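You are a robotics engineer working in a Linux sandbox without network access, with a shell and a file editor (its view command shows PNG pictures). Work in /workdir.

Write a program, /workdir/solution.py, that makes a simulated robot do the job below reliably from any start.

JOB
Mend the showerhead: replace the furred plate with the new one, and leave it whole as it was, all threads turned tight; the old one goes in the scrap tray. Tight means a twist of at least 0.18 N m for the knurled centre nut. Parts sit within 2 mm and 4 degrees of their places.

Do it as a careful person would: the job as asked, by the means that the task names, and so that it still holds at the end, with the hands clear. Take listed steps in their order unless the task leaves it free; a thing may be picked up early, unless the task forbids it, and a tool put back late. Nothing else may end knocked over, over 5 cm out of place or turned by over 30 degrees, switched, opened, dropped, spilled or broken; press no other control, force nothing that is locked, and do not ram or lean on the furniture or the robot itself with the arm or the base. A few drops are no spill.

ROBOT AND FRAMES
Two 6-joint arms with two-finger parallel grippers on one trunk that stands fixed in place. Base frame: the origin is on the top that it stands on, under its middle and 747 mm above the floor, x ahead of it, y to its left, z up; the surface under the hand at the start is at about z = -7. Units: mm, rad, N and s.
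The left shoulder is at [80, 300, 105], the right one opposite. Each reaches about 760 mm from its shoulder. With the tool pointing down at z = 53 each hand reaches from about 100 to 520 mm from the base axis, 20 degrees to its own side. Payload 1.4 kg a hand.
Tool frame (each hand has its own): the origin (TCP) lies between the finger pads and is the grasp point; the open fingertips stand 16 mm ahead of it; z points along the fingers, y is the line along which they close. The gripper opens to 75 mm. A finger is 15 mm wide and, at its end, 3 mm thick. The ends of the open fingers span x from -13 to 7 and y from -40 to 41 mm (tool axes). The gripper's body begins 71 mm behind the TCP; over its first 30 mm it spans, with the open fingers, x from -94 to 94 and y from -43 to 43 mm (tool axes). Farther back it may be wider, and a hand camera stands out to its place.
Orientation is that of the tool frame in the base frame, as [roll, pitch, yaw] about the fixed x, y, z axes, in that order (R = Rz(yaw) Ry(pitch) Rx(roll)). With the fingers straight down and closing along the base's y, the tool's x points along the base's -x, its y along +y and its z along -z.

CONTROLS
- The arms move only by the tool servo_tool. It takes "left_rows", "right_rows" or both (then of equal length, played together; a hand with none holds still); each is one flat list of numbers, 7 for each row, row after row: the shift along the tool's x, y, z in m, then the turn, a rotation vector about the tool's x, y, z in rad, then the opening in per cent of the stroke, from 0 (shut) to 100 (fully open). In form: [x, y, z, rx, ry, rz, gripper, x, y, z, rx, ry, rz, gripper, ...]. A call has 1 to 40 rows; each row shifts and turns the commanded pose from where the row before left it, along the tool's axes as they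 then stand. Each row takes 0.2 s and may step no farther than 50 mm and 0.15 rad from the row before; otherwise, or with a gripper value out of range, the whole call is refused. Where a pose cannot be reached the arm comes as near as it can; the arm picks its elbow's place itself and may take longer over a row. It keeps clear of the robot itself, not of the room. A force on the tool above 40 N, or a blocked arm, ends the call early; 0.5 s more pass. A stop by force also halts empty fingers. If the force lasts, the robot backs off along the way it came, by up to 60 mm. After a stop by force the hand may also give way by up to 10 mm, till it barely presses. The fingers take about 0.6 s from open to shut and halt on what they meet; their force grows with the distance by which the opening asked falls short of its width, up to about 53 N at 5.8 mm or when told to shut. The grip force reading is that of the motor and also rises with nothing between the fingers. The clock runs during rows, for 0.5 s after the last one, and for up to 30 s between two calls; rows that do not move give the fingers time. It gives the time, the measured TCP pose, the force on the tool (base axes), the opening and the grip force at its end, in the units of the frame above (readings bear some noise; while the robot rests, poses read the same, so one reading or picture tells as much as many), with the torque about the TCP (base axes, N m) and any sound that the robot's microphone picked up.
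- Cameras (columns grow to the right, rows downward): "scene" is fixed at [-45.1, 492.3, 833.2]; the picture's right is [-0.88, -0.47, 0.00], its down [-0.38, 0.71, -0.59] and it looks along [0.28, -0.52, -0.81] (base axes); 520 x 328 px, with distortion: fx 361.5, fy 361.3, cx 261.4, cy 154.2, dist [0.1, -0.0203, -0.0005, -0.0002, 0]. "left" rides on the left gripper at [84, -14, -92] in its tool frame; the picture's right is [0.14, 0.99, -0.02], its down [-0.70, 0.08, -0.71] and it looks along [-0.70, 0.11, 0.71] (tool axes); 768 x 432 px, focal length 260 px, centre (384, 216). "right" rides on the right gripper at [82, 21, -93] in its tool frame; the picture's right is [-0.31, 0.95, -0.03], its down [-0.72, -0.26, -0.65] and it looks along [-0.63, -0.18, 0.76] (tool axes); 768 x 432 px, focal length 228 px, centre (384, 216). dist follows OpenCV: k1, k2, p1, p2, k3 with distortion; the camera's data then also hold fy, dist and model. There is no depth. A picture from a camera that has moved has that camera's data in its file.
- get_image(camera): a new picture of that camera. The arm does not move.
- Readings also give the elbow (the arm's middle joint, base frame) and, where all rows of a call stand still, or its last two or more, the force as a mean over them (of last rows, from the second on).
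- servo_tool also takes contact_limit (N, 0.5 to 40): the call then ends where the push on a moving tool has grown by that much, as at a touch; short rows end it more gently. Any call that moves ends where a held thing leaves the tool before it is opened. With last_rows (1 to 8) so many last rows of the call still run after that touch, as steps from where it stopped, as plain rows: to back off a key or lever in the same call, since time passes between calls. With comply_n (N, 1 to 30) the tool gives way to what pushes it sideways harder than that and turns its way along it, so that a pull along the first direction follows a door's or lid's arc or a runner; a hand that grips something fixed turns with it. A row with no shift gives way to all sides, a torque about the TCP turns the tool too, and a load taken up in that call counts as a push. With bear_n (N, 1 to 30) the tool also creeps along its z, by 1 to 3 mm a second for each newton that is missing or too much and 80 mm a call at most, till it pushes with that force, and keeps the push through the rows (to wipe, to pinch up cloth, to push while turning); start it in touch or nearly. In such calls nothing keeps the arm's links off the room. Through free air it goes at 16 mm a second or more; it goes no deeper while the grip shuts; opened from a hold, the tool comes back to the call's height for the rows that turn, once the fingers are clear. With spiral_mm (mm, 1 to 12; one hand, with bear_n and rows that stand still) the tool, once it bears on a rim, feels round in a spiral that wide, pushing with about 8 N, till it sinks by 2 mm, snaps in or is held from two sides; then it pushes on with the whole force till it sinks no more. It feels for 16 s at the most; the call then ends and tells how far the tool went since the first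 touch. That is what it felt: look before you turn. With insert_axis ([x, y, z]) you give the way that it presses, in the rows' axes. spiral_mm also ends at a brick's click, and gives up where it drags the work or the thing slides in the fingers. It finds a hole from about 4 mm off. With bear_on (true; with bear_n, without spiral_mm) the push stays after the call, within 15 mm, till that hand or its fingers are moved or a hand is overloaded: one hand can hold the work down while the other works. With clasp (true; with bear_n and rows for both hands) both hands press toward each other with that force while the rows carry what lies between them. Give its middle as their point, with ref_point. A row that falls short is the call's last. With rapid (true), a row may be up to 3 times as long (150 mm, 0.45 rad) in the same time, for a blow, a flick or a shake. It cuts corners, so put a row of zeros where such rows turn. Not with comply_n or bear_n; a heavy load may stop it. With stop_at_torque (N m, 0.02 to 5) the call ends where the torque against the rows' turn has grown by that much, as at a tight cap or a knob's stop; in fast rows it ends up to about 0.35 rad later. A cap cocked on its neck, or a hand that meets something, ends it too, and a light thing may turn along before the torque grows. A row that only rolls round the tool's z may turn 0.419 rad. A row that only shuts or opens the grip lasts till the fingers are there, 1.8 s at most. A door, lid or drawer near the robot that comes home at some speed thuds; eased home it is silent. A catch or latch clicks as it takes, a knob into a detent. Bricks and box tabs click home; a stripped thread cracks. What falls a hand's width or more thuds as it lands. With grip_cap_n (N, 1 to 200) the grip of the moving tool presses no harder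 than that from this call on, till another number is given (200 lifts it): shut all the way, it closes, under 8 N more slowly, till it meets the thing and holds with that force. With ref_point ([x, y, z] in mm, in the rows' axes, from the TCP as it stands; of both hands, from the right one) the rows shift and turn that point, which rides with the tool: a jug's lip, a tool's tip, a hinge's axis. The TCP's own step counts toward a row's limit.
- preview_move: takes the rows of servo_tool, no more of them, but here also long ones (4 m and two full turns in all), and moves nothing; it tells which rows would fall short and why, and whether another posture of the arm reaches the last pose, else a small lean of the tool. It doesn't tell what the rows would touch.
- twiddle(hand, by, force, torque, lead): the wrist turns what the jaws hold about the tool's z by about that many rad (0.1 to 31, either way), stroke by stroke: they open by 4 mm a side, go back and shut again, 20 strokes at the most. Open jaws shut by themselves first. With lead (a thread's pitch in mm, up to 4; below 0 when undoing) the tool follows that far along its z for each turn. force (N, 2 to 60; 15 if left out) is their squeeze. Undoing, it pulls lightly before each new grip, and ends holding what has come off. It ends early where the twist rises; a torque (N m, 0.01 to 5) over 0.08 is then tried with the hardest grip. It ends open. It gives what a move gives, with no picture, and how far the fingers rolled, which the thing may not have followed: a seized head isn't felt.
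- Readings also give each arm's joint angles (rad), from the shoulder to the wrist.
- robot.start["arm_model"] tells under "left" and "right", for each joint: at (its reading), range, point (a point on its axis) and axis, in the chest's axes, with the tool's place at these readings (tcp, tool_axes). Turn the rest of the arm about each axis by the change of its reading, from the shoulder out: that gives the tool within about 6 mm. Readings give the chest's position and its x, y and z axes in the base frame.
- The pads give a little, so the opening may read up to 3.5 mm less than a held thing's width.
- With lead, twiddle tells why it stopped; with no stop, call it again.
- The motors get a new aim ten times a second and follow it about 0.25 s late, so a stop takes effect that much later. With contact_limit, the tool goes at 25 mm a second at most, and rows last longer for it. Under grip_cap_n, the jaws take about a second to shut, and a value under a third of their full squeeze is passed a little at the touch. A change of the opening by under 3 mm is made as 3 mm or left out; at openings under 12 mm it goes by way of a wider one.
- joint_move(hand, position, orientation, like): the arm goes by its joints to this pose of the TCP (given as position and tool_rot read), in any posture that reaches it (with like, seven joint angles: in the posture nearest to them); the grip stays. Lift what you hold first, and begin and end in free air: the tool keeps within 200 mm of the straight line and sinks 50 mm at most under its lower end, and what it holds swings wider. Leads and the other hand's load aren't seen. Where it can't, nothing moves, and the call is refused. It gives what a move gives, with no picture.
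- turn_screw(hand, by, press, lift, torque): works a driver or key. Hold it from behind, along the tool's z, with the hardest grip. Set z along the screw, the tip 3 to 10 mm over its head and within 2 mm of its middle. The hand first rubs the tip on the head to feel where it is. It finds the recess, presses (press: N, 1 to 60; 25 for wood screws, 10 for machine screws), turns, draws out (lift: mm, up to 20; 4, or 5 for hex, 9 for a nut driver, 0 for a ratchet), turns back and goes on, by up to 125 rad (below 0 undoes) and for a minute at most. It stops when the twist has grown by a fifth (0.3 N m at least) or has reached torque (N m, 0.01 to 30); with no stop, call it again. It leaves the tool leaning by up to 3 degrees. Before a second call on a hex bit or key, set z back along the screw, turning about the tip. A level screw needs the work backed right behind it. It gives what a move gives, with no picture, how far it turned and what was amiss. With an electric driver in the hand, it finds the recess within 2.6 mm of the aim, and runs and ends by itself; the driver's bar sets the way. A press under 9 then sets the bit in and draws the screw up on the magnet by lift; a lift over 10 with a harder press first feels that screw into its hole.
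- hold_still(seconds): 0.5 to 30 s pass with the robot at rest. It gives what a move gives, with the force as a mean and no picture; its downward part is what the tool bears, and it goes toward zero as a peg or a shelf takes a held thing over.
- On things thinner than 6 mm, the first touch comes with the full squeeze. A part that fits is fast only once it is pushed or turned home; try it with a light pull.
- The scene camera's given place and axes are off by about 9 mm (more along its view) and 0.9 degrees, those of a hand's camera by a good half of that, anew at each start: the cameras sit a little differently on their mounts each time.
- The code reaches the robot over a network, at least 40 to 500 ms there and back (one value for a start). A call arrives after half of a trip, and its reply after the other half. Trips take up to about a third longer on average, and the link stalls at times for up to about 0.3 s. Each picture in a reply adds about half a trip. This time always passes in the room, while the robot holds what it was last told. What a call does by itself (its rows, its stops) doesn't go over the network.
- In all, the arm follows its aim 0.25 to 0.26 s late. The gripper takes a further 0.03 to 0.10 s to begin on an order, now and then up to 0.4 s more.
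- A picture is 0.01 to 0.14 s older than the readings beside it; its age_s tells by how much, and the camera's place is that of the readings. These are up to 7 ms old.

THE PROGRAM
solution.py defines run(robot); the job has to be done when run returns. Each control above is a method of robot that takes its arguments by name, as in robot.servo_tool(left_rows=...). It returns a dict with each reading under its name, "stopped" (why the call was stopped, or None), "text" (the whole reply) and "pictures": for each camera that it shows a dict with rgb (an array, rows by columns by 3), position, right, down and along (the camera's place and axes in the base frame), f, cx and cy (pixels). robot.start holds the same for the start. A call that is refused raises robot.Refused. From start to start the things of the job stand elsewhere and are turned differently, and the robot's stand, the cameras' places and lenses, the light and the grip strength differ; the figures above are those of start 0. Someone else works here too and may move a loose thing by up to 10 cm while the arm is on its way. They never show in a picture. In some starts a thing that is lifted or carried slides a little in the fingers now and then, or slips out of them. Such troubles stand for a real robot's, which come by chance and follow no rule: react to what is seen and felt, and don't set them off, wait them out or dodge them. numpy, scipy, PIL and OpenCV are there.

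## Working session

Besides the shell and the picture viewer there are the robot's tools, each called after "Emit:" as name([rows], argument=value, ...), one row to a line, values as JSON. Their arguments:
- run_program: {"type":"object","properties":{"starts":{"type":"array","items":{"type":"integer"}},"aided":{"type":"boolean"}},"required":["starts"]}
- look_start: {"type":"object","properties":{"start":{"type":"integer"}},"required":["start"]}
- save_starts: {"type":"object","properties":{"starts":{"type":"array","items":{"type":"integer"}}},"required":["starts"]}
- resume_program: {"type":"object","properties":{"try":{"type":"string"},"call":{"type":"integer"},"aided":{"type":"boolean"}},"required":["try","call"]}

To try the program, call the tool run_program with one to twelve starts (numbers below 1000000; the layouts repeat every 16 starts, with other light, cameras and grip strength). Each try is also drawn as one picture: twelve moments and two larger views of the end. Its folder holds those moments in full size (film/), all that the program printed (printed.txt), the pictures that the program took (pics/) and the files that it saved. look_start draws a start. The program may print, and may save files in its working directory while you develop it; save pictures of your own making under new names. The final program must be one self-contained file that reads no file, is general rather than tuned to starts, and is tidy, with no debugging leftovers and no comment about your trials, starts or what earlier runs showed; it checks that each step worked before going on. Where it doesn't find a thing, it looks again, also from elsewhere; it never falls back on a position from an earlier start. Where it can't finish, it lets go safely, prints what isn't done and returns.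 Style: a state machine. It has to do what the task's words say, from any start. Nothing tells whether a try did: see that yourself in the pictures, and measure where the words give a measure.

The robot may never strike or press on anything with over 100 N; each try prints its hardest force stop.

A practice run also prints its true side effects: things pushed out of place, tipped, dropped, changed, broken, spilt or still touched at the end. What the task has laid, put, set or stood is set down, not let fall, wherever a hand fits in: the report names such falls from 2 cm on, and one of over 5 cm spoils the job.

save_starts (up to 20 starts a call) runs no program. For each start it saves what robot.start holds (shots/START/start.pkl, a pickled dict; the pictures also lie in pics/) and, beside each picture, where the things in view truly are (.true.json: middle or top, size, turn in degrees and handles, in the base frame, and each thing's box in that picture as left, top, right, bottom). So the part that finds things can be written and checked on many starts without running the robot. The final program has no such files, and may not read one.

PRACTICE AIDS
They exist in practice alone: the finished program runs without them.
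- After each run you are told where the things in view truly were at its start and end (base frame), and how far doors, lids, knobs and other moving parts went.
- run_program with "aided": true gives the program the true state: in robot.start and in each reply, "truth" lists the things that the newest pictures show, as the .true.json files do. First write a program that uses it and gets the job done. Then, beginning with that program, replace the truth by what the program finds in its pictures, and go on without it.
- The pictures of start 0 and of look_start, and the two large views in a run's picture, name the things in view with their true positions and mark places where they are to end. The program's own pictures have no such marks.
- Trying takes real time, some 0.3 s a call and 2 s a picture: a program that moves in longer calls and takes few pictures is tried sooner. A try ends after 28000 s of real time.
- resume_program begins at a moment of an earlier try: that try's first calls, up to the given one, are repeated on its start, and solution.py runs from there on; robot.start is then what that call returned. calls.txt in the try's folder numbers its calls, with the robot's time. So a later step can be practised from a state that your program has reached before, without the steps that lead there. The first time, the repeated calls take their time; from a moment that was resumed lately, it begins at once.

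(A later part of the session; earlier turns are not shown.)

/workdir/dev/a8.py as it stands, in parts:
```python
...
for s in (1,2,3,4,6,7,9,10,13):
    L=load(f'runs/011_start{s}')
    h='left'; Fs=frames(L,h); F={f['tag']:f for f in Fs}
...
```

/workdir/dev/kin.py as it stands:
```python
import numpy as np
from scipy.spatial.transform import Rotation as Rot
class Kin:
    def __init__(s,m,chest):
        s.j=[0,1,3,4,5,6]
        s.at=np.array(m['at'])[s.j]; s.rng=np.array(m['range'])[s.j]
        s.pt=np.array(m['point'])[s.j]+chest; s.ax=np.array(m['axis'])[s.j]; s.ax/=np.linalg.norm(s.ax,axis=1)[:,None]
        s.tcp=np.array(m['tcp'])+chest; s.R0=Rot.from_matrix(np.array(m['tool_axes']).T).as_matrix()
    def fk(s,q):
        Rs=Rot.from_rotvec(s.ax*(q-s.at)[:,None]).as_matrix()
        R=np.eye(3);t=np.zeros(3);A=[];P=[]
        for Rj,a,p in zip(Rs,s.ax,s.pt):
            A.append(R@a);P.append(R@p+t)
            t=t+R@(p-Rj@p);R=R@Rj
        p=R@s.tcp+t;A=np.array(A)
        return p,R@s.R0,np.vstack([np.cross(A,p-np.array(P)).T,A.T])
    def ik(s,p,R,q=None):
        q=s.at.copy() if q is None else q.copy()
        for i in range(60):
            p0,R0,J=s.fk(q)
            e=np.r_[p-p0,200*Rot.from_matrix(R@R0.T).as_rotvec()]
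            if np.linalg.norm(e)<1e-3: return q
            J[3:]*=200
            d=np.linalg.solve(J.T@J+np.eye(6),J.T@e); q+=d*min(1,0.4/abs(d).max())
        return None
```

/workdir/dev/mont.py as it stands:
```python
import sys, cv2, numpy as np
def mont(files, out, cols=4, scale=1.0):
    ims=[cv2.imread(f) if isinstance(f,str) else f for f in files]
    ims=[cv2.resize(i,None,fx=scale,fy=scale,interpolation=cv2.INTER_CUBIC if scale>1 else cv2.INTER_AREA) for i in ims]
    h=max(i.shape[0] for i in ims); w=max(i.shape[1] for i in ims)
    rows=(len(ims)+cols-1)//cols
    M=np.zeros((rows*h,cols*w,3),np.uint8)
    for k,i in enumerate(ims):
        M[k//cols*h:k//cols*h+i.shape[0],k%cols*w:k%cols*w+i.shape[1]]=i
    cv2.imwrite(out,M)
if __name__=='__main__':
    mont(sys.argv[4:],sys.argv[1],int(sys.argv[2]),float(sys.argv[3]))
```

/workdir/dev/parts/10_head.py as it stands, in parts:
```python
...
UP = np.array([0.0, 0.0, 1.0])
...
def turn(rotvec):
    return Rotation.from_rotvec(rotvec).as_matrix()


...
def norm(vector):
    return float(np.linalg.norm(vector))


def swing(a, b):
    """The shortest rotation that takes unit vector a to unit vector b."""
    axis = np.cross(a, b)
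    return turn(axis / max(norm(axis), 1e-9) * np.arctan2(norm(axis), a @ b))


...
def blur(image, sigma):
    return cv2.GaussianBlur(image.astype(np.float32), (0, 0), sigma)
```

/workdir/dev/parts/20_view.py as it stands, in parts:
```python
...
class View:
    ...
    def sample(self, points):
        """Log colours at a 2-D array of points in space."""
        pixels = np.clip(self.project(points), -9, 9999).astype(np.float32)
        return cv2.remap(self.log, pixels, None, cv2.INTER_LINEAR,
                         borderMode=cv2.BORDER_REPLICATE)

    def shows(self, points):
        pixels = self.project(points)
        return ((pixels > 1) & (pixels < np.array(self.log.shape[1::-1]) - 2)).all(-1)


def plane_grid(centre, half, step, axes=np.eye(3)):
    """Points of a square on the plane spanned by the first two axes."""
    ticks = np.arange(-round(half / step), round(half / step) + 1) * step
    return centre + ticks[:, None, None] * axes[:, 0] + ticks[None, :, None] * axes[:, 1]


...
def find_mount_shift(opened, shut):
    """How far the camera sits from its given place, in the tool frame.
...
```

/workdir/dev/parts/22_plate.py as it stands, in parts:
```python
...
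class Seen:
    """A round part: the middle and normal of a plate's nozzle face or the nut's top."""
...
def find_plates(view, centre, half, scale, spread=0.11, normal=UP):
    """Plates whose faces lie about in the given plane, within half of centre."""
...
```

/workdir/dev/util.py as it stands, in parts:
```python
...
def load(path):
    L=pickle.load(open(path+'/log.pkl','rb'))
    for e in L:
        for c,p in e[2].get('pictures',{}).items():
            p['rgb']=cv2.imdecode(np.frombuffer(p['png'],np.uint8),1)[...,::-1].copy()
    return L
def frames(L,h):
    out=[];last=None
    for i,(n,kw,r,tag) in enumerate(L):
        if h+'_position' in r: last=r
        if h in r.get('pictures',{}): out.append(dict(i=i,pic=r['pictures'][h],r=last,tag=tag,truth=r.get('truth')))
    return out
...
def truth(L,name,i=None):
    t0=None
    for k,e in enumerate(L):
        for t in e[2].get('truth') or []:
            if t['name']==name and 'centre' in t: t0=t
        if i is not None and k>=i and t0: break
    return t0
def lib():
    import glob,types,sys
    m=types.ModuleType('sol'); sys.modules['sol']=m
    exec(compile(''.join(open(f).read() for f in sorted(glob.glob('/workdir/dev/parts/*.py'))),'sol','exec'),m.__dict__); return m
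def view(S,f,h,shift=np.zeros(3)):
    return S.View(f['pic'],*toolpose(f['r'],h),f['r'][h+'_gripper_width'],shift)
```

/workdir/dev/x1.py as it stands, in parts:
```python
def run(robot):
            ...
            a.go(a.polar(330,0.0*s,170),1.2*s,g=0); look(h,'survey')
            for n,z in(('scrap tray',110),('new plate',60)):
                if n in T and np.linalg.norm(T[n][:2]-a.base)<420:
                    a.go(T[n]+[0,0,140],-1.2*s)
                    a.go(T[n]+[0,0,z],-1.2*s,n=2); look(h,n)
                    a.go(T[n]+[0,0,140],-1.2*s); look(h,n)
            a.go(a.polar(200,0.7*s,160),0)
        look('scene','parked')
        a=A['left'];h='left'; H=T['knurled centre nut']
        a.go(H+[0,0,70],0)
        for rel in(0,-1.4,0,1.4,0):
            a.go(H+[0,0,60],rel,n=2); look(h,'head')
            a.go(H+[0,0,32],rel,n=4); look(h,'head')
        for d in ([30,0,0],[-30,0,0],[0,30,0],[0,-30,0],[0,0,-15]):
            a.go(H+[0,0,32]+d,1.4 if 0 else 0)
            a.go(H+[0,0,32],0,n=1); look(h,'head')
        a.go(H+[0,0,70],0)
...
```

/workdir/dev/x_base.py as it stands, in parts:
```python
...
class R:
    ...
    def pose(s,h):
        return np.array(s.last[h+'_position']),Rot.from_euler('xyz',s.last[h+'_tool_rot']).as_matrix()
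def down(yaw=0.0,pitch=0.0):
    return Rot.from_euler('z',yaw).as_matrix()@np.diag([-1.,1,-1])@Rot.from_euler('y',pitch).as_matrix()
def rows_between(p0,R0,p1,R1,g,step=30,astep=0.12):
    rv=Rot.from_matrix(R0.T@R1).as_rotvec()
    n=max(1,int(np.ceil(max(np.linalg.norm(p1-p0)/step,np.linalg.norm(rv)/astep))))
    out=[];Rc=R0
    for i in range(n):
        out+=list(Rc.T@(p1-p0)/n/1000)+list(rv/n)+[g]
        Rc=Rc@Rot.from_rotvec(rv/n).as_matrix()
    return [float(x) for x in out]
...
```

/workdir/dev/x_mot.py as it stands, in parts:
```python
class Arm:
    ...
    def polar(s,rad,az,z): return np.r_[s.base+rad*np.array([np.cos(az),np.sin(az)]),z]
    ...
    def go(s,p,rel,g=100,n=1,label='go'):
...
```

View /workdir/dev/m1.png

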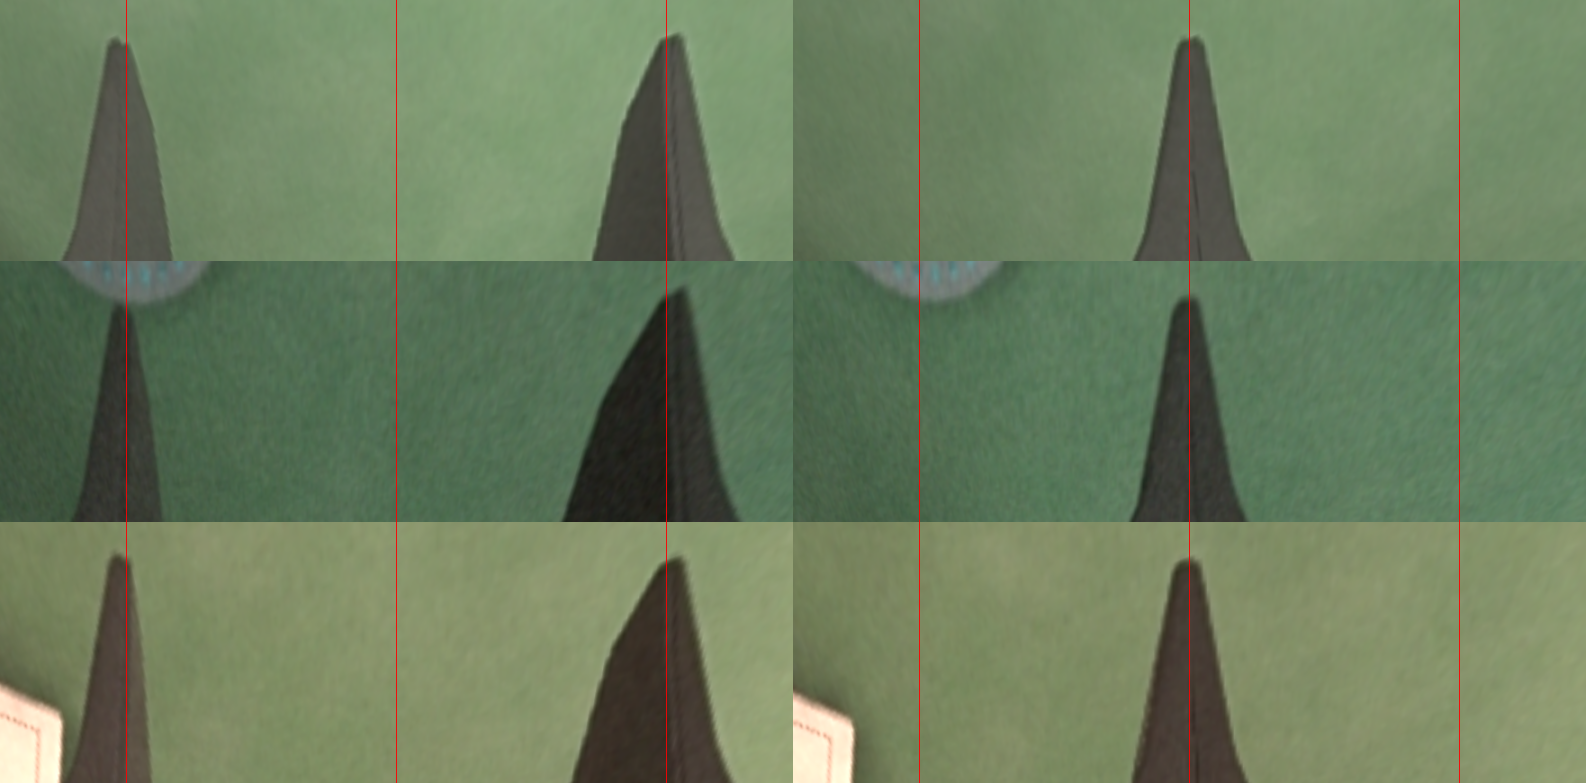

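```bash
cd /workdir; sed -i 's/np.array(\[6.0, 1.2, 16.0\])/np.array([7.2, 1.2, 16.0])/' dev/parts/10_head.py
cat > dev/a9.py <<'E'
from util import *
from mont import mont
S=lib(); ims=[]
for r in('007','009'):
    L=load(f'runs/{r}_start0')
    for k,f in enumerate(frames(L,'left')):
        im=f['pic']['rgb'][60:400,170:590,::-1].copy(); cv2.putText(im,f'{r}:{k} z{f["r"]["left_position"][2]:.0f} w{f["r"]["left_gripper_width"]:.0f}',(3,18),0,0.6,(0,255,255),2); ims.append(im)
print(len(ims))
mont(ims,'dev/m1.png',5,0.8)
E
python dev/a9.py
```

```text
46
```

View /workdir/dev/m1.png

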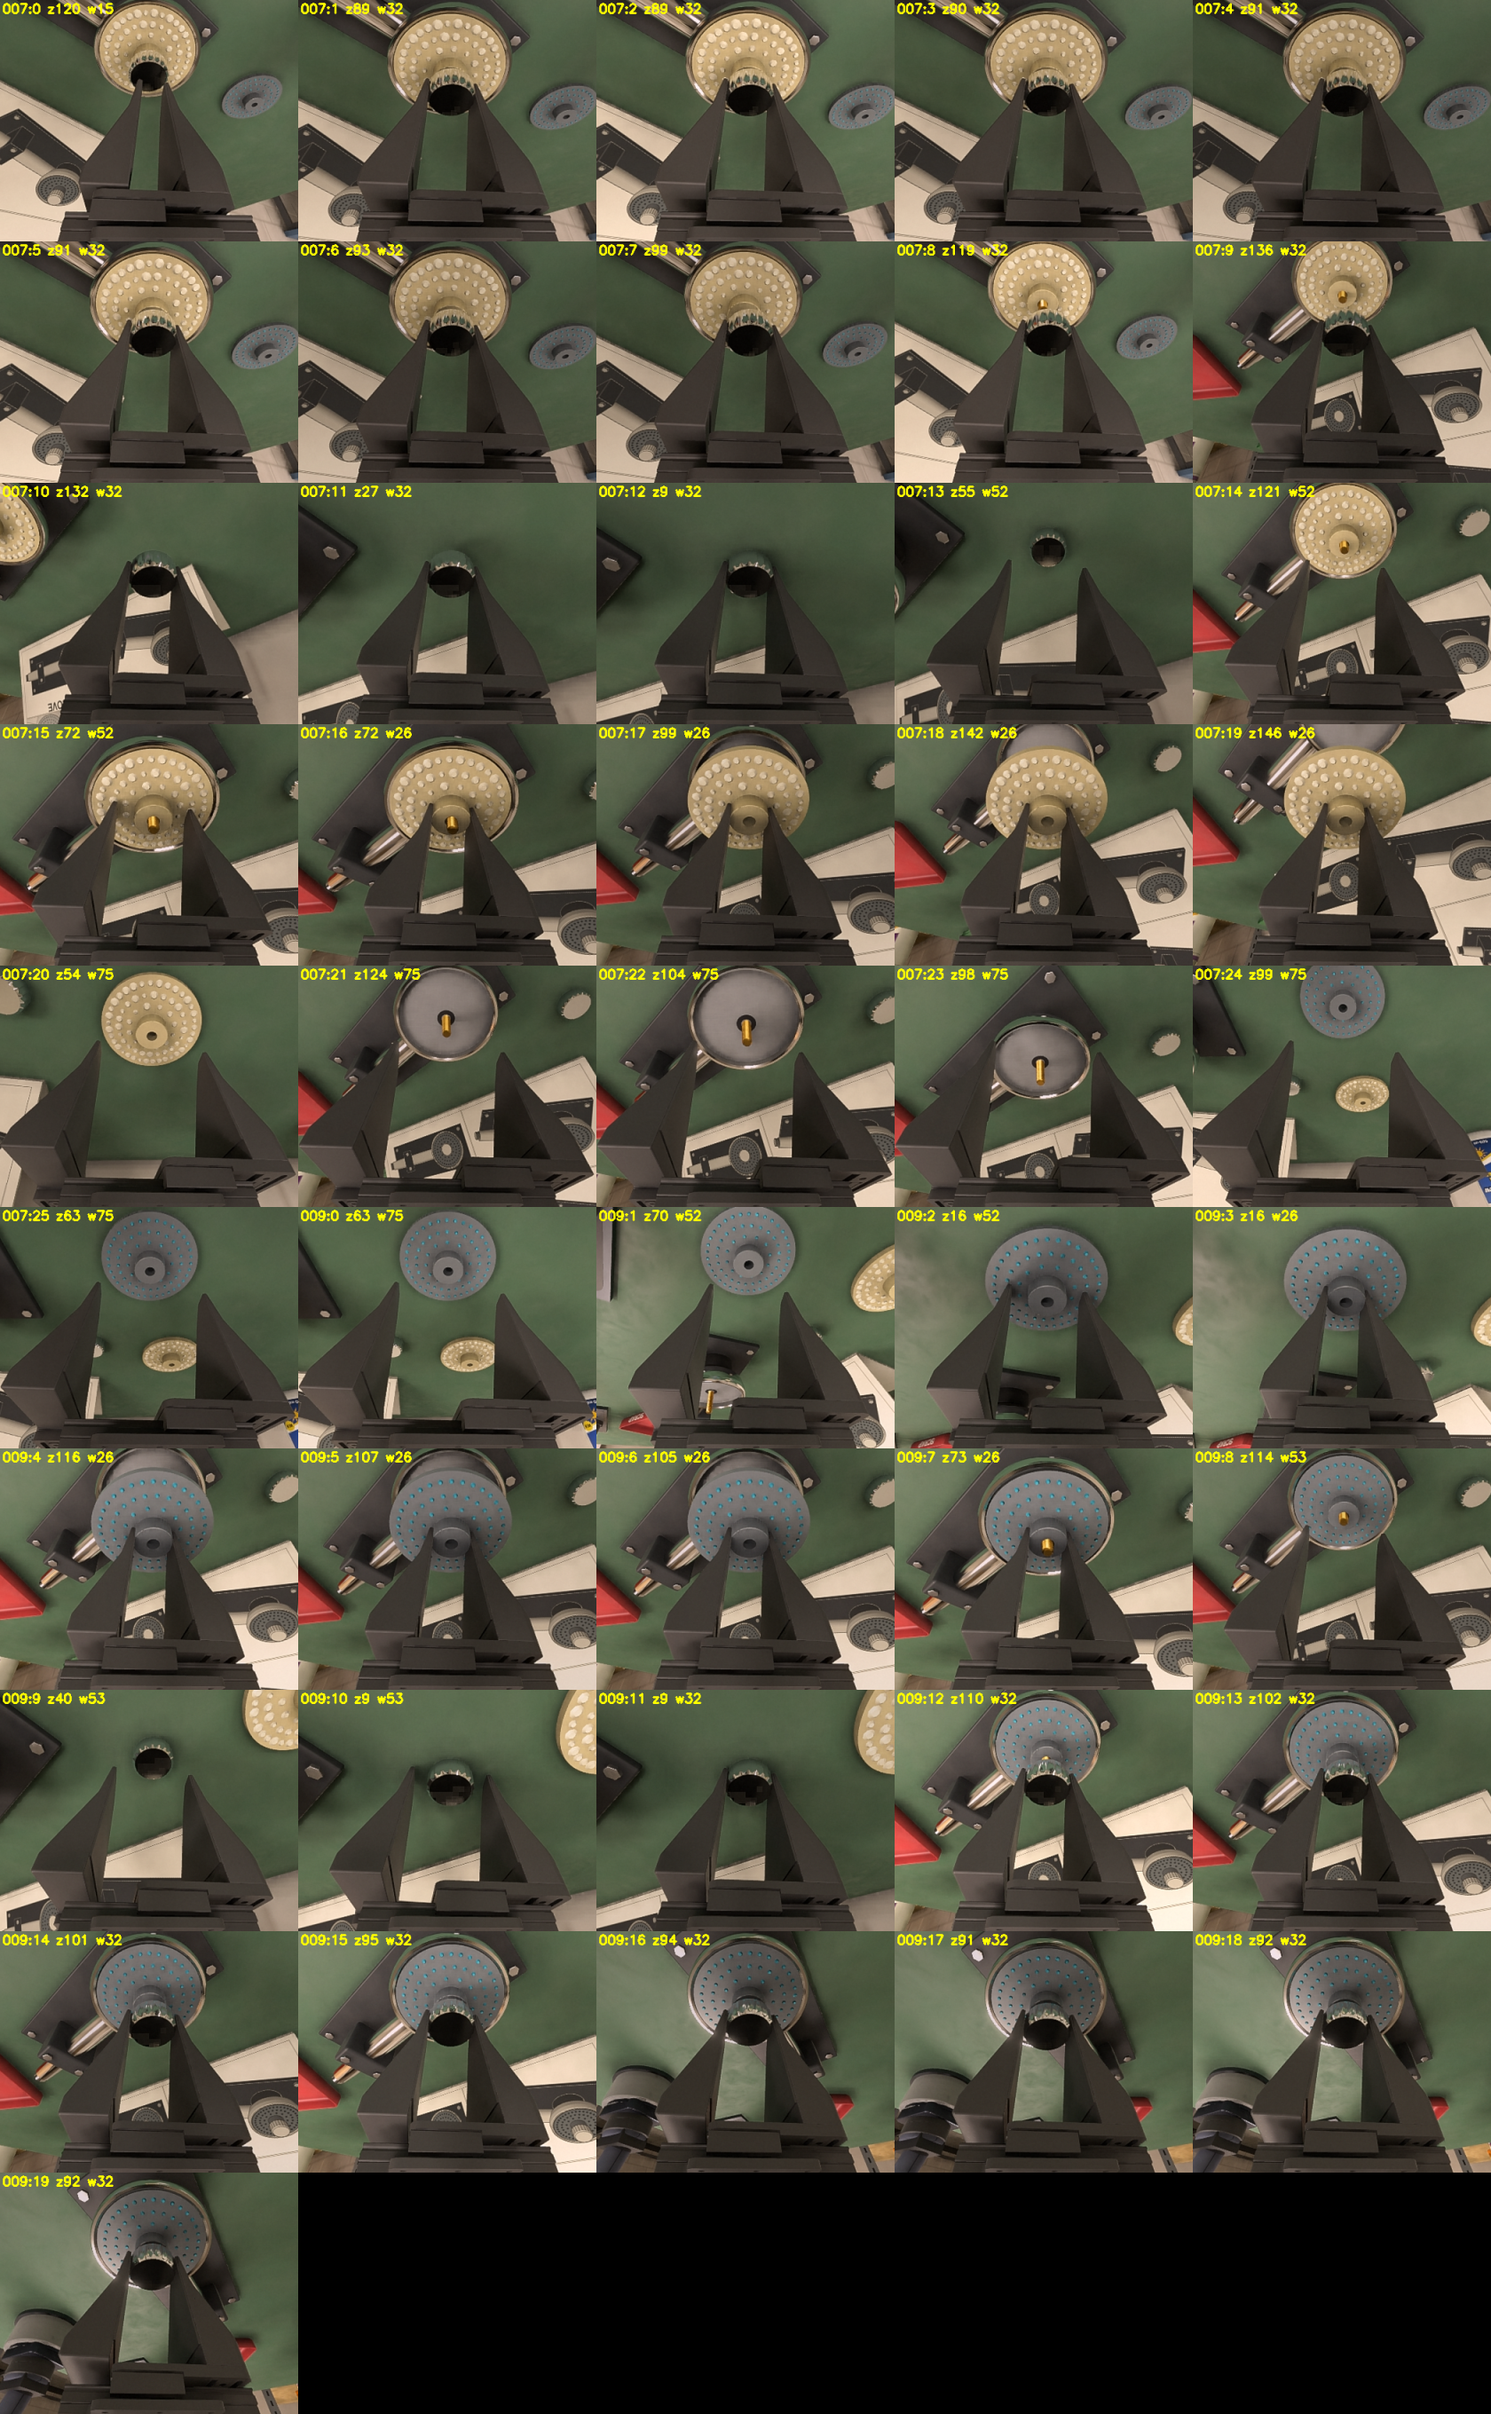

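```bash
cd /workdir; cat > dev/a10.py <<'E'
from util import *
from mont import mont
S=lib(); ims=[]
W=np.array([-0.65,1,-0.35],np.float32)
def matness(v,pts):
    ys=(v.width/2+np.array([6,9,12.]))
    fp=np.array([[[10,sg*y,z] for y in ys for sg in(-1,1)] for z in(-30,-35,-40,-45.)])
    n=np.median(v.sample(v.tcp+fp@v.tool.T)@W); m=np.percentile(v.log[::4,::4]@W,80)
    return (v.sample(pts)@W-n)/(m-n)*v.shows(pts),n,m
for s in (1,2,3,4,6,7,9,10,12,13):
    L=load(f'runs/011_start{s}')
    g=S.plane_grid(np.array([300,0,-4.]),600,3)[100:300]
    M=np.zeros(g.shape[:2]); o=[]
    for h in('left','right'):
        Fs=frames(L,h); F={f['tag']:f for f in Fs}
        sh=S.find_mount_shift(view(S,F['open'],h),view(S,F['shut'],h))
        if sh is None: sh=np.zeros(3)
        E=np.eye(3); base=np.array([60,300 if h=='left' else -300])
        az=lambda p: S.turn(S.UP*np.arctan2(*(p[:2]-base)[::-1]))
        if h=='left':
            f=[f for f in Fs if f['tag']=='head'][0]; v=view(S,f,h,sh); p=S.find_plates(v,v.tcp-[0,0,80],40,1)[0]
            E=S.swing(az(v.tcp).T@p.normal,S.UP)
        else: continue
        for f in Fs:
            if f['tag'] not in('survey','shut'): continue
            v=view(S,f,h,sh); C=az(v.tcp)@E@az(v.tcp).T
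            v.origin=v.tcp+C@(v.origin-v.tcp); v.axes=C@v.axes; v.tool=C@v.tool
            m,a,b=matness(v,g); o.append((a,b))
            m[np.linalg.norm((g-v.origin)[...,:2],axis=-1)>400]=0
            M=np.maximum(M,S.blur(m,1))
    print(s,np.array(o).T.ravel())
    im=cv2.cvtColor(np.clip(M*200,0,255).astype(np.uint8),cv2.COLOR_GRAY2BGR); im[M<0.5,2]+=80
    for b in(300,-300):
        for r in(430,470): cv2.circle(im,(int((b+600)/3),20),int(r/3),(0,200,255),1)
    im=im[::-1,::-1].copy(); cv2.putText(im,str(s),(3,18),0,0.6,(0,255,255),2); ims.append(im)
mont(ims,'dev/m1.png',3,1.4)
ims=[]
for r,ks in(('007',(11,13,14,20,21)),('009',(9,10,11,12,15))):
    L=load(f'runs/{r}_start0'); Fs=frames(L,'left')
    for k in ks:
        f=Fs[k]; t=truth(L,'knurled centre nut',f['i']); c=np.array(t['centre'])+[0,0,8]
        v=view(S,f,'left'); g=S.plane_grid(c,35,0.25)
        ims.append(np.vstack([np.clip(np.exp(v.sample(g))*1.5-8,0,255).astype(np.uint8)[...,::-1],cv2.cvtColor(np.clip(matness(v,g)[0]*150+50,0,255).astype(np.uint8),cv2.COLOR_GRAY2BGR)]))
mont(ims,'dev/m2.png',5,1)
E
python dev/a10.py
```

```text
1 [0.02 0.02 0.02 0.02 0.02 0.2  0.21 0.2  0.17 0.18]
2 [0.04 0.04 0.06 0.06 0.05 0.27 0.27 0.27 0.22 0.26]
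3 [-0.05 -0.06 -0.05 -0.06 -0.06  0.15  0.16  0.15  0.12  0.11]
4 [0.01 0.   0.03 0.03 0.02 0.25 0.27 0.26 0.23 0.24]
6 [-0.02 -0.01 -0.01  0.01 -0.02  0.21  0.21  0.21  0.18  0.2 ]
7 [0.08 0.08 0.09 0.1  0.1  0.31 0.31 0.31 0.28 0.3 ]
9 [0.04 0.05 0.05 0.06 0.05 0.21 0.22 0.21 0.19 0.2 ]
10 [0.03 0.03 0.03 0.04 0.04 0.19 0.2  0.19 0.16 0.18]
12 [ 0.01 -0.    0.01  0.01  0.01  0.18  0.18  0.18  0.16  0.18]
13 [0.06 0.05 0.06 0.06 0.06 0.19 0.2  0.2  0.18 0.19]
```

View /workdir/dev/m1.png

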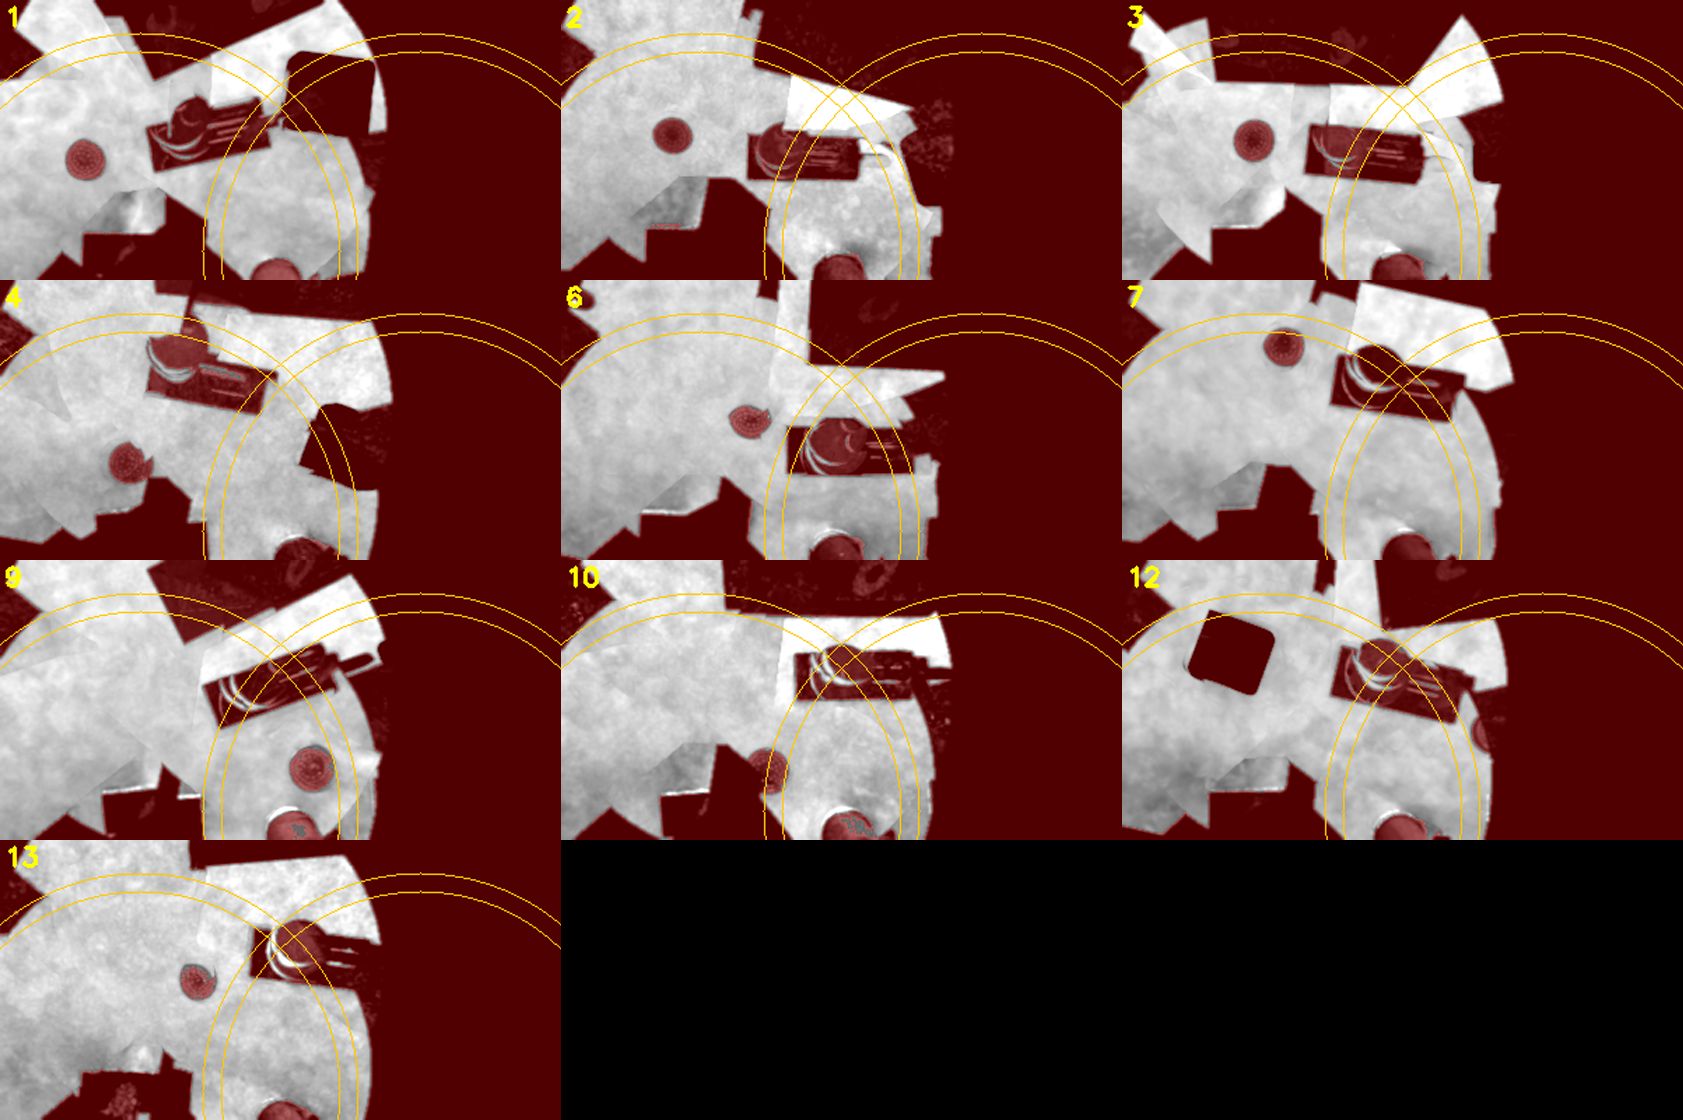

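View /workdir/dev/m2.png

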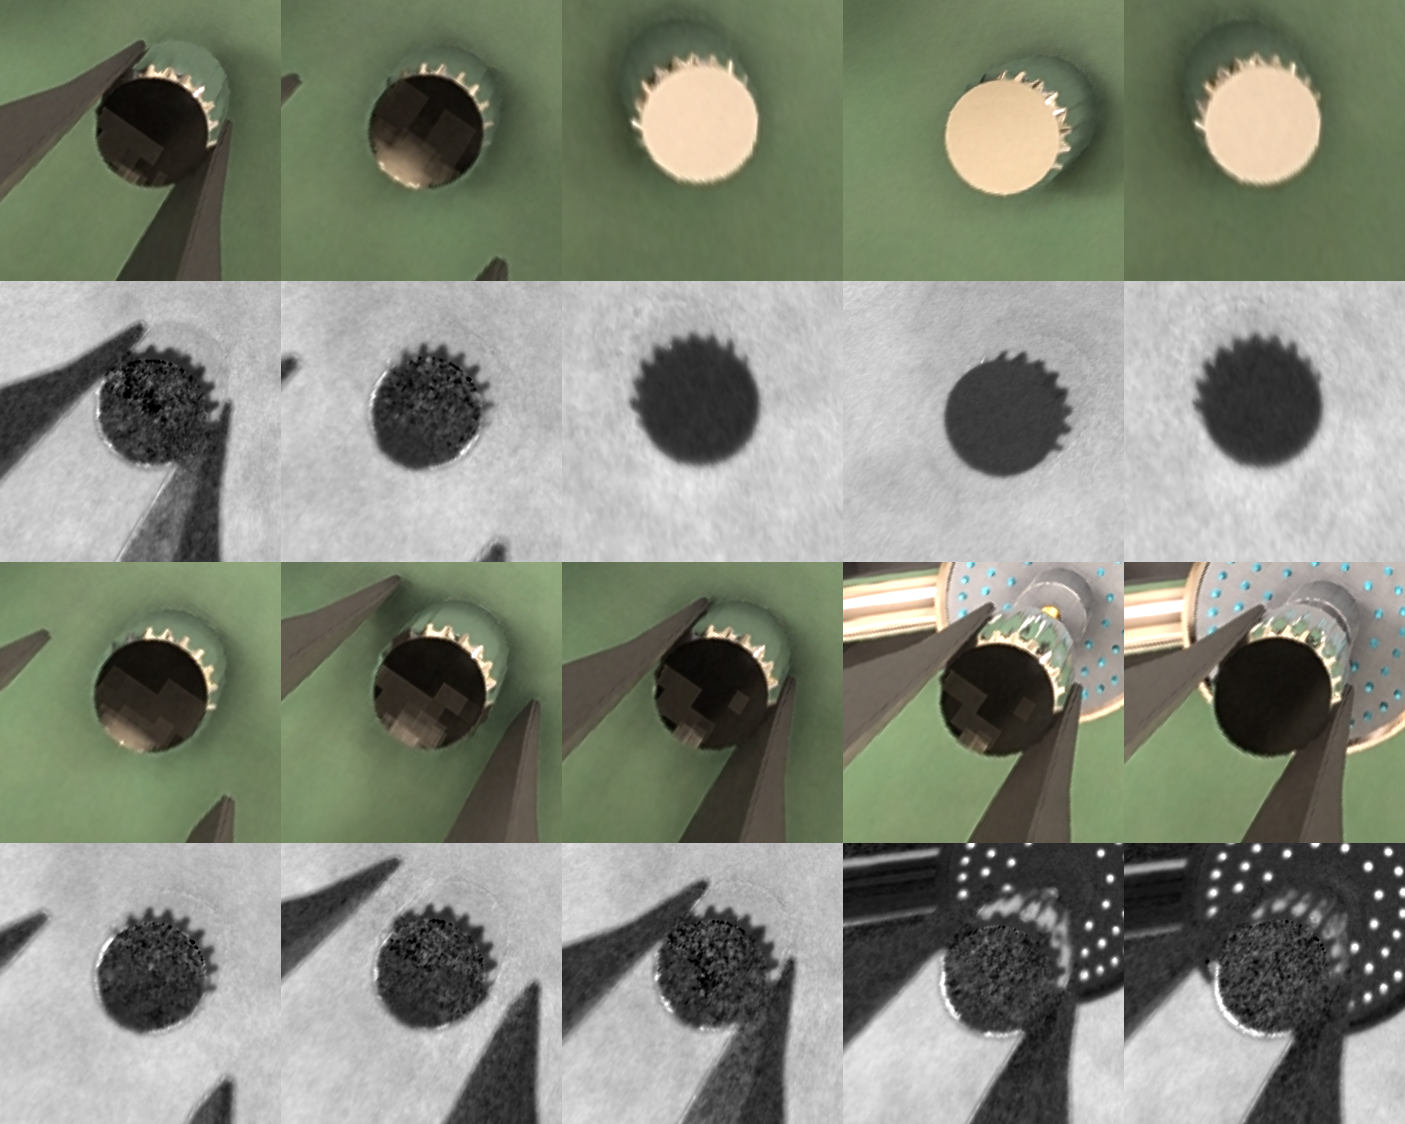

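```bash
cd /workdir; cat > dev/x2.py <<'E'
def run(robot):
    r=R(robot); OUT={}
    try:
        A={h:Arm(r,h) for h in('left','right')}
        for h in('right','left'):
            a=A[h]; s=a.side
            a.go(a.polar(230,a.az(r.pose(h)[0]),160),0)
            if h=='right': a.go(a.polar(200,0.7*s,160),0)
        a.go(a.polar(250,-0.6,140),0,g=70,n=2)
        p0,R0=r.pose(h)
        pts=[np.array([x,y,20.]) for x in(100,115,130,150,170,200) for y in(-100,-50,0,50,100)]+[a.polar(rr,az,15) for rr in(90,110,130,150,170,190,210) for az in(-1.2,0,1.0)]
        for p in pts:
            for rel in(-1.8,-1.2,-.6,0,.6,1.2,1.8):
                R1=down(a.az(p)+rel)
                rows=rows_between(p0,R0,p+[0,0,80],R1,70,1e4,10)+rows_between(p+[0,0,80],R1,p,R1,70,1e4,10)
                OUT[tuple(p.round())+(rel,)]=robot.preview_move(left_rows=rows)['text']
    finally: pickle.dump(OUT,open('out.pkl','wb'))
E
cat dev/x_base.py dev/kin.py dev/x_mot.py dev/x2.py > solution.py
```

```text
(no output)
```

Emit:
run_program(starts=[0], aided=true)

```text
start 0: the program ran to its end; ended at 110 s after 362 calls; force stops 0; side effects: none; picture: runs/012_start0/film.png
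truly, at the start (base frame, mm): new plate middle [214.0, 308.0, 3.0], turned -82.0 degrees; knurled centre nut middle [253.0, 119.0, 77.0], turned -91.0 degrees; furred plate middle [253.0, 119.0, 58.0], turned -83.0 degrees; scrap tray top [239.0, -238.0, -3.0], turned -117.0 degrees; scrap tray middle [239.0, -238.0, 5.0], turned -117.0 degrees; polishing cloth middle [657.0, -396.0, 3.0], turned -89.0 degrees; leaflet middle [548.0, 10.0, 136.0], turned -92.0 degrees; cream cleaner middle [496.0, 650.0, 95.0], turned -58.0 degrees
truly, at the end (base frame, mm): new plate middle [214.0, 308.0, 3.0], turned -82.0 degrees; furred plate middle [253.0, 119.0, 58.0], turned -83.0 degrees; scrap tray top [239.0, -238.0, -3.0], turned -117.0 degrees; scrap tray middle [239.0, -238.0, 5.0], turned -117.0 degrees; leaflet middle [548.0, 10.0, 136.0], turned -92.0 degrees
go right [ 289.98 -296.73  160.  ] 0 err [ 1.82  0.23 -1.8 ] F [4.3, -0.2, 2.5] T [0.02, 0.03, -0.01]  []
go right [ 212.97 -428.84  160.  ] 0 err [-0.87 -2.26  1.4 ] F [2.1, -0.1, 1.0] T [-0.06, 0.0, -0.07]  []
go left [289.98 296.72 160.  ] 0 err [ 0.22 -0.22 -2.8 ] F [4.2, -0.8, 2.4] T [-0.03, -0.06, 0.02]  []
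go left [266.33 158.84 140.  ] 0 err [-3.93  1.76  1.  ] [-1.63 -0.34  0.9 ] F [-3.3, 2.2, -2.0] T [-0.01, 0.09, -0.05]  []
```

```bash
cd /workdir; python - <<'E'
import pickle,re,collections,numpy as np
O=pickle.load(open('runs/012_start0/out.pkl','rb'))
C=collections.Counter(re.sub(r'[-\d.]+','#',t)[:260] for t in O.values())
keys=[k for k,_ in C.most_common()]
for i,k in enumerate(keys[:10]): print(i,C[k],k)
P=collections.defaultdict(str)
for k,t in O.items(): P[k[:3]]+= '.' if 'every row is in reach' in t else '%x'%min(15,keys.index(re.sub(r'[-\d.]+','#',t)[:260]))
it=list(P.items())
for i in range(0,30,5): print(it[i][0][0],*[v for k,v in it[i:i+5]])
for i in range(30,len(it),3): print(round(np.hypot(it[i][0][0]-60,it[i][0][1]-300)),*[v for k,v in it[i:i+3]])
E
```

```text
0 282 every row is in reach
1 36 left hand would fall short: row # (row #: the arm would meet the robot's body; short by # mm and # rad; no clear posture reaches the last pose from here; it does with the tool turned by [#, #, #] rad about the base axes)
2 9 left hand would fall short: row #, # (row #: the arm would meet the robot's body; short by # mm and # rad; no clear posture reaches the last pose from here)
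3 9 left hand would fall short: row #, # (row #: the arm would meet the robot's body; short by # mm and # rad; no clear posture reaches the last pose from here; it does with the tool turned by [#, #, #] rad about the base axes)
4 8 left hand would fall short: row # (row #: the arm would meet the robot's body; short by # mm and # rad; no clear posture reaches the last pose from here)
5 3 left hand would fall short: row # (row #: joint # at its end (# is at the shoulder); short by # mm and # rad; another posture of the arm reaches the last pose)
6 3 left hand would fall short: row # (row #: the arm would meet the robot's body; short by # mm and # rad; another posture of the arm reaches the last pose)
7 3 left hand would fall short: row #, # (row #: joint # at its end (# is at the shoulder); short by # mm and # rad; another posture of the arm reaches the last pose)
8 1 left hand would fall short: row #, # (row #: joint # at its end (# is at the shoulder); short by # mm and # rad; no clear posture reaches the last pose from here)
9 1 left hand would fall short: row #, # (row #: joint #, # at its end (# is at the shoulder); short by # mm and # rad; no clear posture reaches the last pose from here)
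100.0 ....... 1...... 11...1. 111.... .......
115.0 ....... 1...... 11..... 1...... .......
130.0 ....... ....... .1..... ....... .......
150.0 ....... ....... ....... ....... .......
170.0 ...5... ....... ....... ....... .......
200.0 ...55.. ....... ....... ....... .......
90 2242122 3313.33 2332228
110 4441.14 1611.61 3631449
130 4111..1 ..11... 1.11.1a
150 1..1... ...1... ..11..b
170 ....... ....... ......7
190 ....... ....... ......7
210 ....... ....... ......7
```

```bash
cd /workdir
cat > dev/parts/24_nut.py <<'E'
def circle_scores(colours, radii):
    """For each radius, how well the edges around each pixel follow that circle."""
    light = blur(np.exp(0.5 * colours), 1.0)
    slopes = [cv2.Sobel(light, cv2.CV_32F, *order, scale=1 / 8) for order in ((0, 1), (1, 0))]
    edges = (slopes[0] + 1j * slopes[1]) ** 2
    power = abs(edges).sum(-1)
    edges = edges.sum(-1) / (0.5 * power + blur(power, 2.5) + 0.002)
    ticks = np.arange(-int(max(radii)) - 3, int(max(radii)) + 4)
    offsets = ticks[:, None] + 1j * ticks[None, :]
    scores = []
    for radius in radii:
        ring = np.exp(-0.5 * ((abs(offsets) - radius) / 0.7) ** 2)
        kernel = ring / ring.sum() * np.exp(2j * np.angle(offsets))
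        scores.append(sum(cv2.filter2D(part(edges).astype(np.float32), -1, part(kernel))
                          for part in (np.real, np.imag)))
    return np.array(scores)


def fit_nut(view, centre, scale, normal=UP, half=6.0):
    """The nut's top, a circle of known size, within half of centre."""
    step, sizes = 0.4, np.arange(0.88, 1.13, 0.01)
    grid = plane_grid(centre, half + 20, step, swing(UP, normal))
    scores = circle_scores(view.sample(grid), NUT_TOP_RADIUS * scale * sizes / step)
    scores, grid = scores[:, 50:-50, 50:-50], grid[50:-50, 50:-50]
    weight = np.maximum(scores - 0.9 * scores.max(), 0)
    if scores.max() < 0.3:
        return None
    weight /= weight.sum()
    spot, size = np.tensordot(weight.sum(0), grid), weight.sum((1, 2)) @ sizes
    return Seen("nut", view.origin + (spot - view.origin) / size, normal, scores.max())


E
sed -i 's/^NOZZLE_RINGS.*/&\nNUT_TOP_RADIUS = 14.3/' dev/parts/10_head.py
cat > dev/a11.py <<'E'
from util import *
import time
S=lib()
for s in (1,2,3,4,6,7,9,10,13):
    L=load(f'runs/011_start{s}')
    h='left'; Fs=frames(L,h); F={f['tag']:f for f in Fs}
    sh=S.find_mount_shift(view(S,F['open'],h),view(S,F['shut'],h)); o=[]
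    for f in [f for f in Fs if f['tag']=='head']:
        t=truth(L,'furred plate',f['i']); sc=t['size'][0]/90; tn=truth(L,'knurled centre nut',f['i'])
        c=np.array(t['centre']); c[2]=t['foot_top_z'][0]+5
        v=view(S,f,h,sh)
        p=S.find_plates(v,c,40,sc)[0]; t0=time.time()
        n=S.fit_nut(v,p.centre+p.normal*31*sc,sc,p.normal); dt=time.time()-t0
        if n is None: print('none'); continue
        d=(n.centre-p.centre); hh=d@p.normal
        o.append(np.r_[((d-hh*p.normal)@v.tool)[:2],hh/sc,n.quality])
    o=np.array(o); hi=[0,2,4,6,8]; lo=[1,3,5,7,9,10,11,12,13,14]
    print(s,t['size'],tn['size'],t['foot_top_z'],tn['foot_top_z'],o[hi].mean(0),o[lo].mean(0),o[lo].std(0),'%.2f'%dt)
E
python dev/a11.py
```

```text
1 [91.0, 91.0, 20.0] [34.0, 34.0, 16.0] [54.0, 74.0] [75.0, 91.0] [ 2.83 -0.18 34.5   0.62] [ 2.67 -0.14 33.28  0.63] [0.54 0.15 0.86 0.09] 0.07
2 [85.0, 85.0, 19.0] [32.0, 32.0, 15.0] [46.0, 64.0] [65.0, 80.0] [ 0.91 -0.33 31.96  0.8 ] [ 1.15 -0.18 31.85  0.81] [0.3  0.18 0.46 0.05] 0.06
3 [89.0, 89.0, 20.0] [34.0, 34.0, 16.0] [49.0, 68.0] [70.0, 86.0] [ 2.26 -0.66 34.58  0.74] [ 2.32 -0.82 33.72  0.73] [0.38 0.32 0.43 0.08] 0.06
4 [93.0, 93.0, 20.0] [35.0, 35.0, 16.0] [49.0, 70.0] [70.0, 86.0] [ 1.54 -0.3  31.99  0.89] [ 1.22 -0.14 30.96  0.9 ] [0.4  0.24 0.23 0.03] 0.07
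6 [96.0, 96.0, 21.0] [36.0, 36.0, 17.0] [50.0, 72.0] [74.0, 91.0] [ 2.47 -0.56 35.91  0.6 ] [ 2.6  -0.53 35.03  0.67] [0.44 0.27 0.47 0.08] 0.07
7 [94.0, 94.0, 21.0] [35.0, 35.0, 17.0] [49.0, 70.0] [71.0, 88.0] [ 0.68 -0.28 31.29  0.74] [ 0.75 -0.03 30.97  0.86] [0.23 0.22 0.35 0.04] 0.07
9 [97.0, 97.0, 21.0] [36.0, 36.0, 17.0] [52.0, 73.0] [74.0, 91.0] [ 1.21 -0.14 32.42  0.78] [ 1.14 -0.07 31.84  0.83] [0.48 0.29 0.43 0.05] 0.07
10 [90.0, 90.0, 20.0] [34.0, 34.0, 16.0] [50.0, 70.0] [72.0, 88.0] [ 1.66 -0.22 34.72  0.65] [ 1.61 -0.07 34.08  0.8 ] [0.26 0.26 0.4  0.09] 0.06
13 [88.0, 88.0, 20.0] [33.0, 33.0, 16.0] [53.0, 72.0] [74.0, 90.0] [ 1.95 -0.25 33.65  0.63] [ 2.63 -0.11 34.42  0.82] [0.41 0.33 0.56 0.1 ] 0.06
```

```bash
cd /workdir; sed -i 's/^NUT_TOP_RADIUS.*/NUT_TOP_RADIUS = 14.0/' dev/parts/10_head.py
python - <<'E'
s=open('dev/a11.py').read()
s=s.replace("hh/sc,n.quality])","hh/sc,n.quality,np.linalg.lstsq(np.c_[p.normal,v.origin-n.centre],v.origin-p.centre,rcond=None)[0]/[sc,-1]])").replace("t['size'],tn['size'],","")
open('dev/a11.py','w').write(s)
E
python dev/a11.py; sed -i 's/np.exp(0.5 \* colours)/np.exp(colours)/; s/+ 0.002)/+ 0.3)/' dev/parts/24_nut.py; python dev/a11.py
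```

```text
1 [54.0, 74.0] [75.0, 91.0] [ 4.62 -0.44 37.21  0.62 30.28 -1.06] [ 4.47 -0.39 35.39  0.63 30.18 -1.05] [0.53 0.14 0.8  0.09 0.24 0.01] 0.06
2 [46.0, 64.0] [65.0, 80.0] [ 2.29 -0.76 34.88  0.8  30.04 -1.04] [ 2.55 -0.61 34.15  0.81 30.04 -1.04] [0.3  0.19 0.47 0.05 0.19 0.  ] 0.06
3 [49.0, 68.0] [70.0, 86.0] [ 3.97 -1.25 37.42  0.74 30.88 -1.05] [ 4.03 -1.43 35.96  0.73 30.73 -1.05] [0.46 0.35 0.42 0.08 0.11 0.  ] 0.06
4 [49.0, 70.0] [70.0, 86.0] [ 2.97 -0.48 34.58  0.89 29.21 -1.04] [ 2.69 -0.31 33.09  0.9  29.22 -1.04] [0.47 0.31 0.22 0.03 0.19 0.  ] 0.07
6 [50.0, 72.0] [74.0, 91.0] [ 4.1  -1.05 38.61  0.6  31.94 -1.05] [ 4.25 -1.02 37.18  0.66 31.73 -1.05] [0.45 0.25 0.44 0.08 0.11 0.01] 0.07
7 [49.0, 70.0] [71.0, 88.0] [ 2.19 -0.57 33.91  0.74 30.03 -1.03] [ 2.16 -0.32 33.12  0.86 29.85 -1.03] [0.27 0.25 0.42 0.04 0.12 0.  ] 0.07
9 [52.0, 73.0] [74.0, 91.0] [ 2.66 -0.44 35.05  0.78 30.21 -1.04] [ 2.56 -0.39 33.93  0.83 30.22 -1.04] [0.45 0.31 0.42 0.05 0.29 0.01] 0.07
10 [50.0, 70.0] [72.0, 88.0] [ 3.2  -0.39 37.42  0.65 31.73 -1.04] [ 3.08 -0.26 36.28  0.81 31.7  -1.04] [0.3  0.31 0.44 0.09 0.1  0.  ] 0.06
13 [53.0, 72.0] [74.0, 90.0] [ 3.96 -0.48 36.62  0.63 30.69 -1.04] [ 4.55 -0.31 36.93  0.82 31.   -1.05] [0.45 0.4  0.61 0.1  0.2  0.  ] 0.06
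1 [54.0, 74.0] [75.0, 91.0] [ 4.75 -0.47 37.42  0.6  30.27 -1.06] [ 4.58 -0.43 35.51  0.61 30.16 -1.05] [0.49 0.14 0.76 0.09 0.23 0.01] 0.06
2 [46.0, 64.0] [65.0, 80.0] [ 2.55 -0.9  35.5   0.76 30.08 -1.04] [ 2.77 -0.71 34.55  0.77 30.06 -1.04] [0.29 0.21 0.46 0.05 0.18 0.  ] 0.06
3 [49.0, 68.0] [70.0, 86.0] [ 4.16 -1.32 37.76  0.71 30.91 -1.05] [ 4.19 -1.48 36.15  0.71 30.72 -1.05] [0.44 0.34 0.42 0.07 0.12 0.  ] 0.06
4 [49.0, 70.0] [70.0, 86.0] [ 3.2  -0.5  35.06  0.84 29.28 -1.05] [ 2.94 -0.33 33.49  0.85 29.27 -1.04] [0.48 0.33 0.25 0.03 0.22 0.  ] 0.07
6 [50.0, 72.0] [74.0, 91.0] [ 4.54 -1.19 38.89  0.58 31.47 -1.06] [ 4.23 -1.03 37.11  0.65 31.68 -1.05] [0.47 0.26 0.59 0.07 0.17 0.01] 0.07
7 [49.0, 70.0] [71.0, 88.0] [ 2.48 -0.65 34.44  0.71 30.03 -1.04] [ 2.51 -0.41 33.67  0.83 29.88 -1.04] [0.26 0.25 0.42 0.04 0.13 0.  ] 0.07
9 [52.0, 73.0] [74.0, 91.0] [ 2.89 -0.51 35.47  0.75 30.19 -1.04] [ 2.77 -0.46 34.23  0.79 30.21 -1.04] [0.47 0.32 0.47 0.04 0.28 0.01] 0.07
10 [50.0, 70.0] [72.0, 88.0] [ 3.31 -0.42 37.64  0.62 31.73 -1.05] [ 3.21 -0.29 36.48  0.78 31.69 -1.05] [0.3  0.33 0.45 0.08 0.09 0.  ] 0.06
13 [53.0, 72.0] [74.0, 90.0] [ 4.1  -0.5  36.83  0.62 30.66 -1.04] [ 4.83 -0.34 37.27  0.8  30.97 -1.05] [0.43 0.42 0.53 0.09 0.19 0.  ] 0.06
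```

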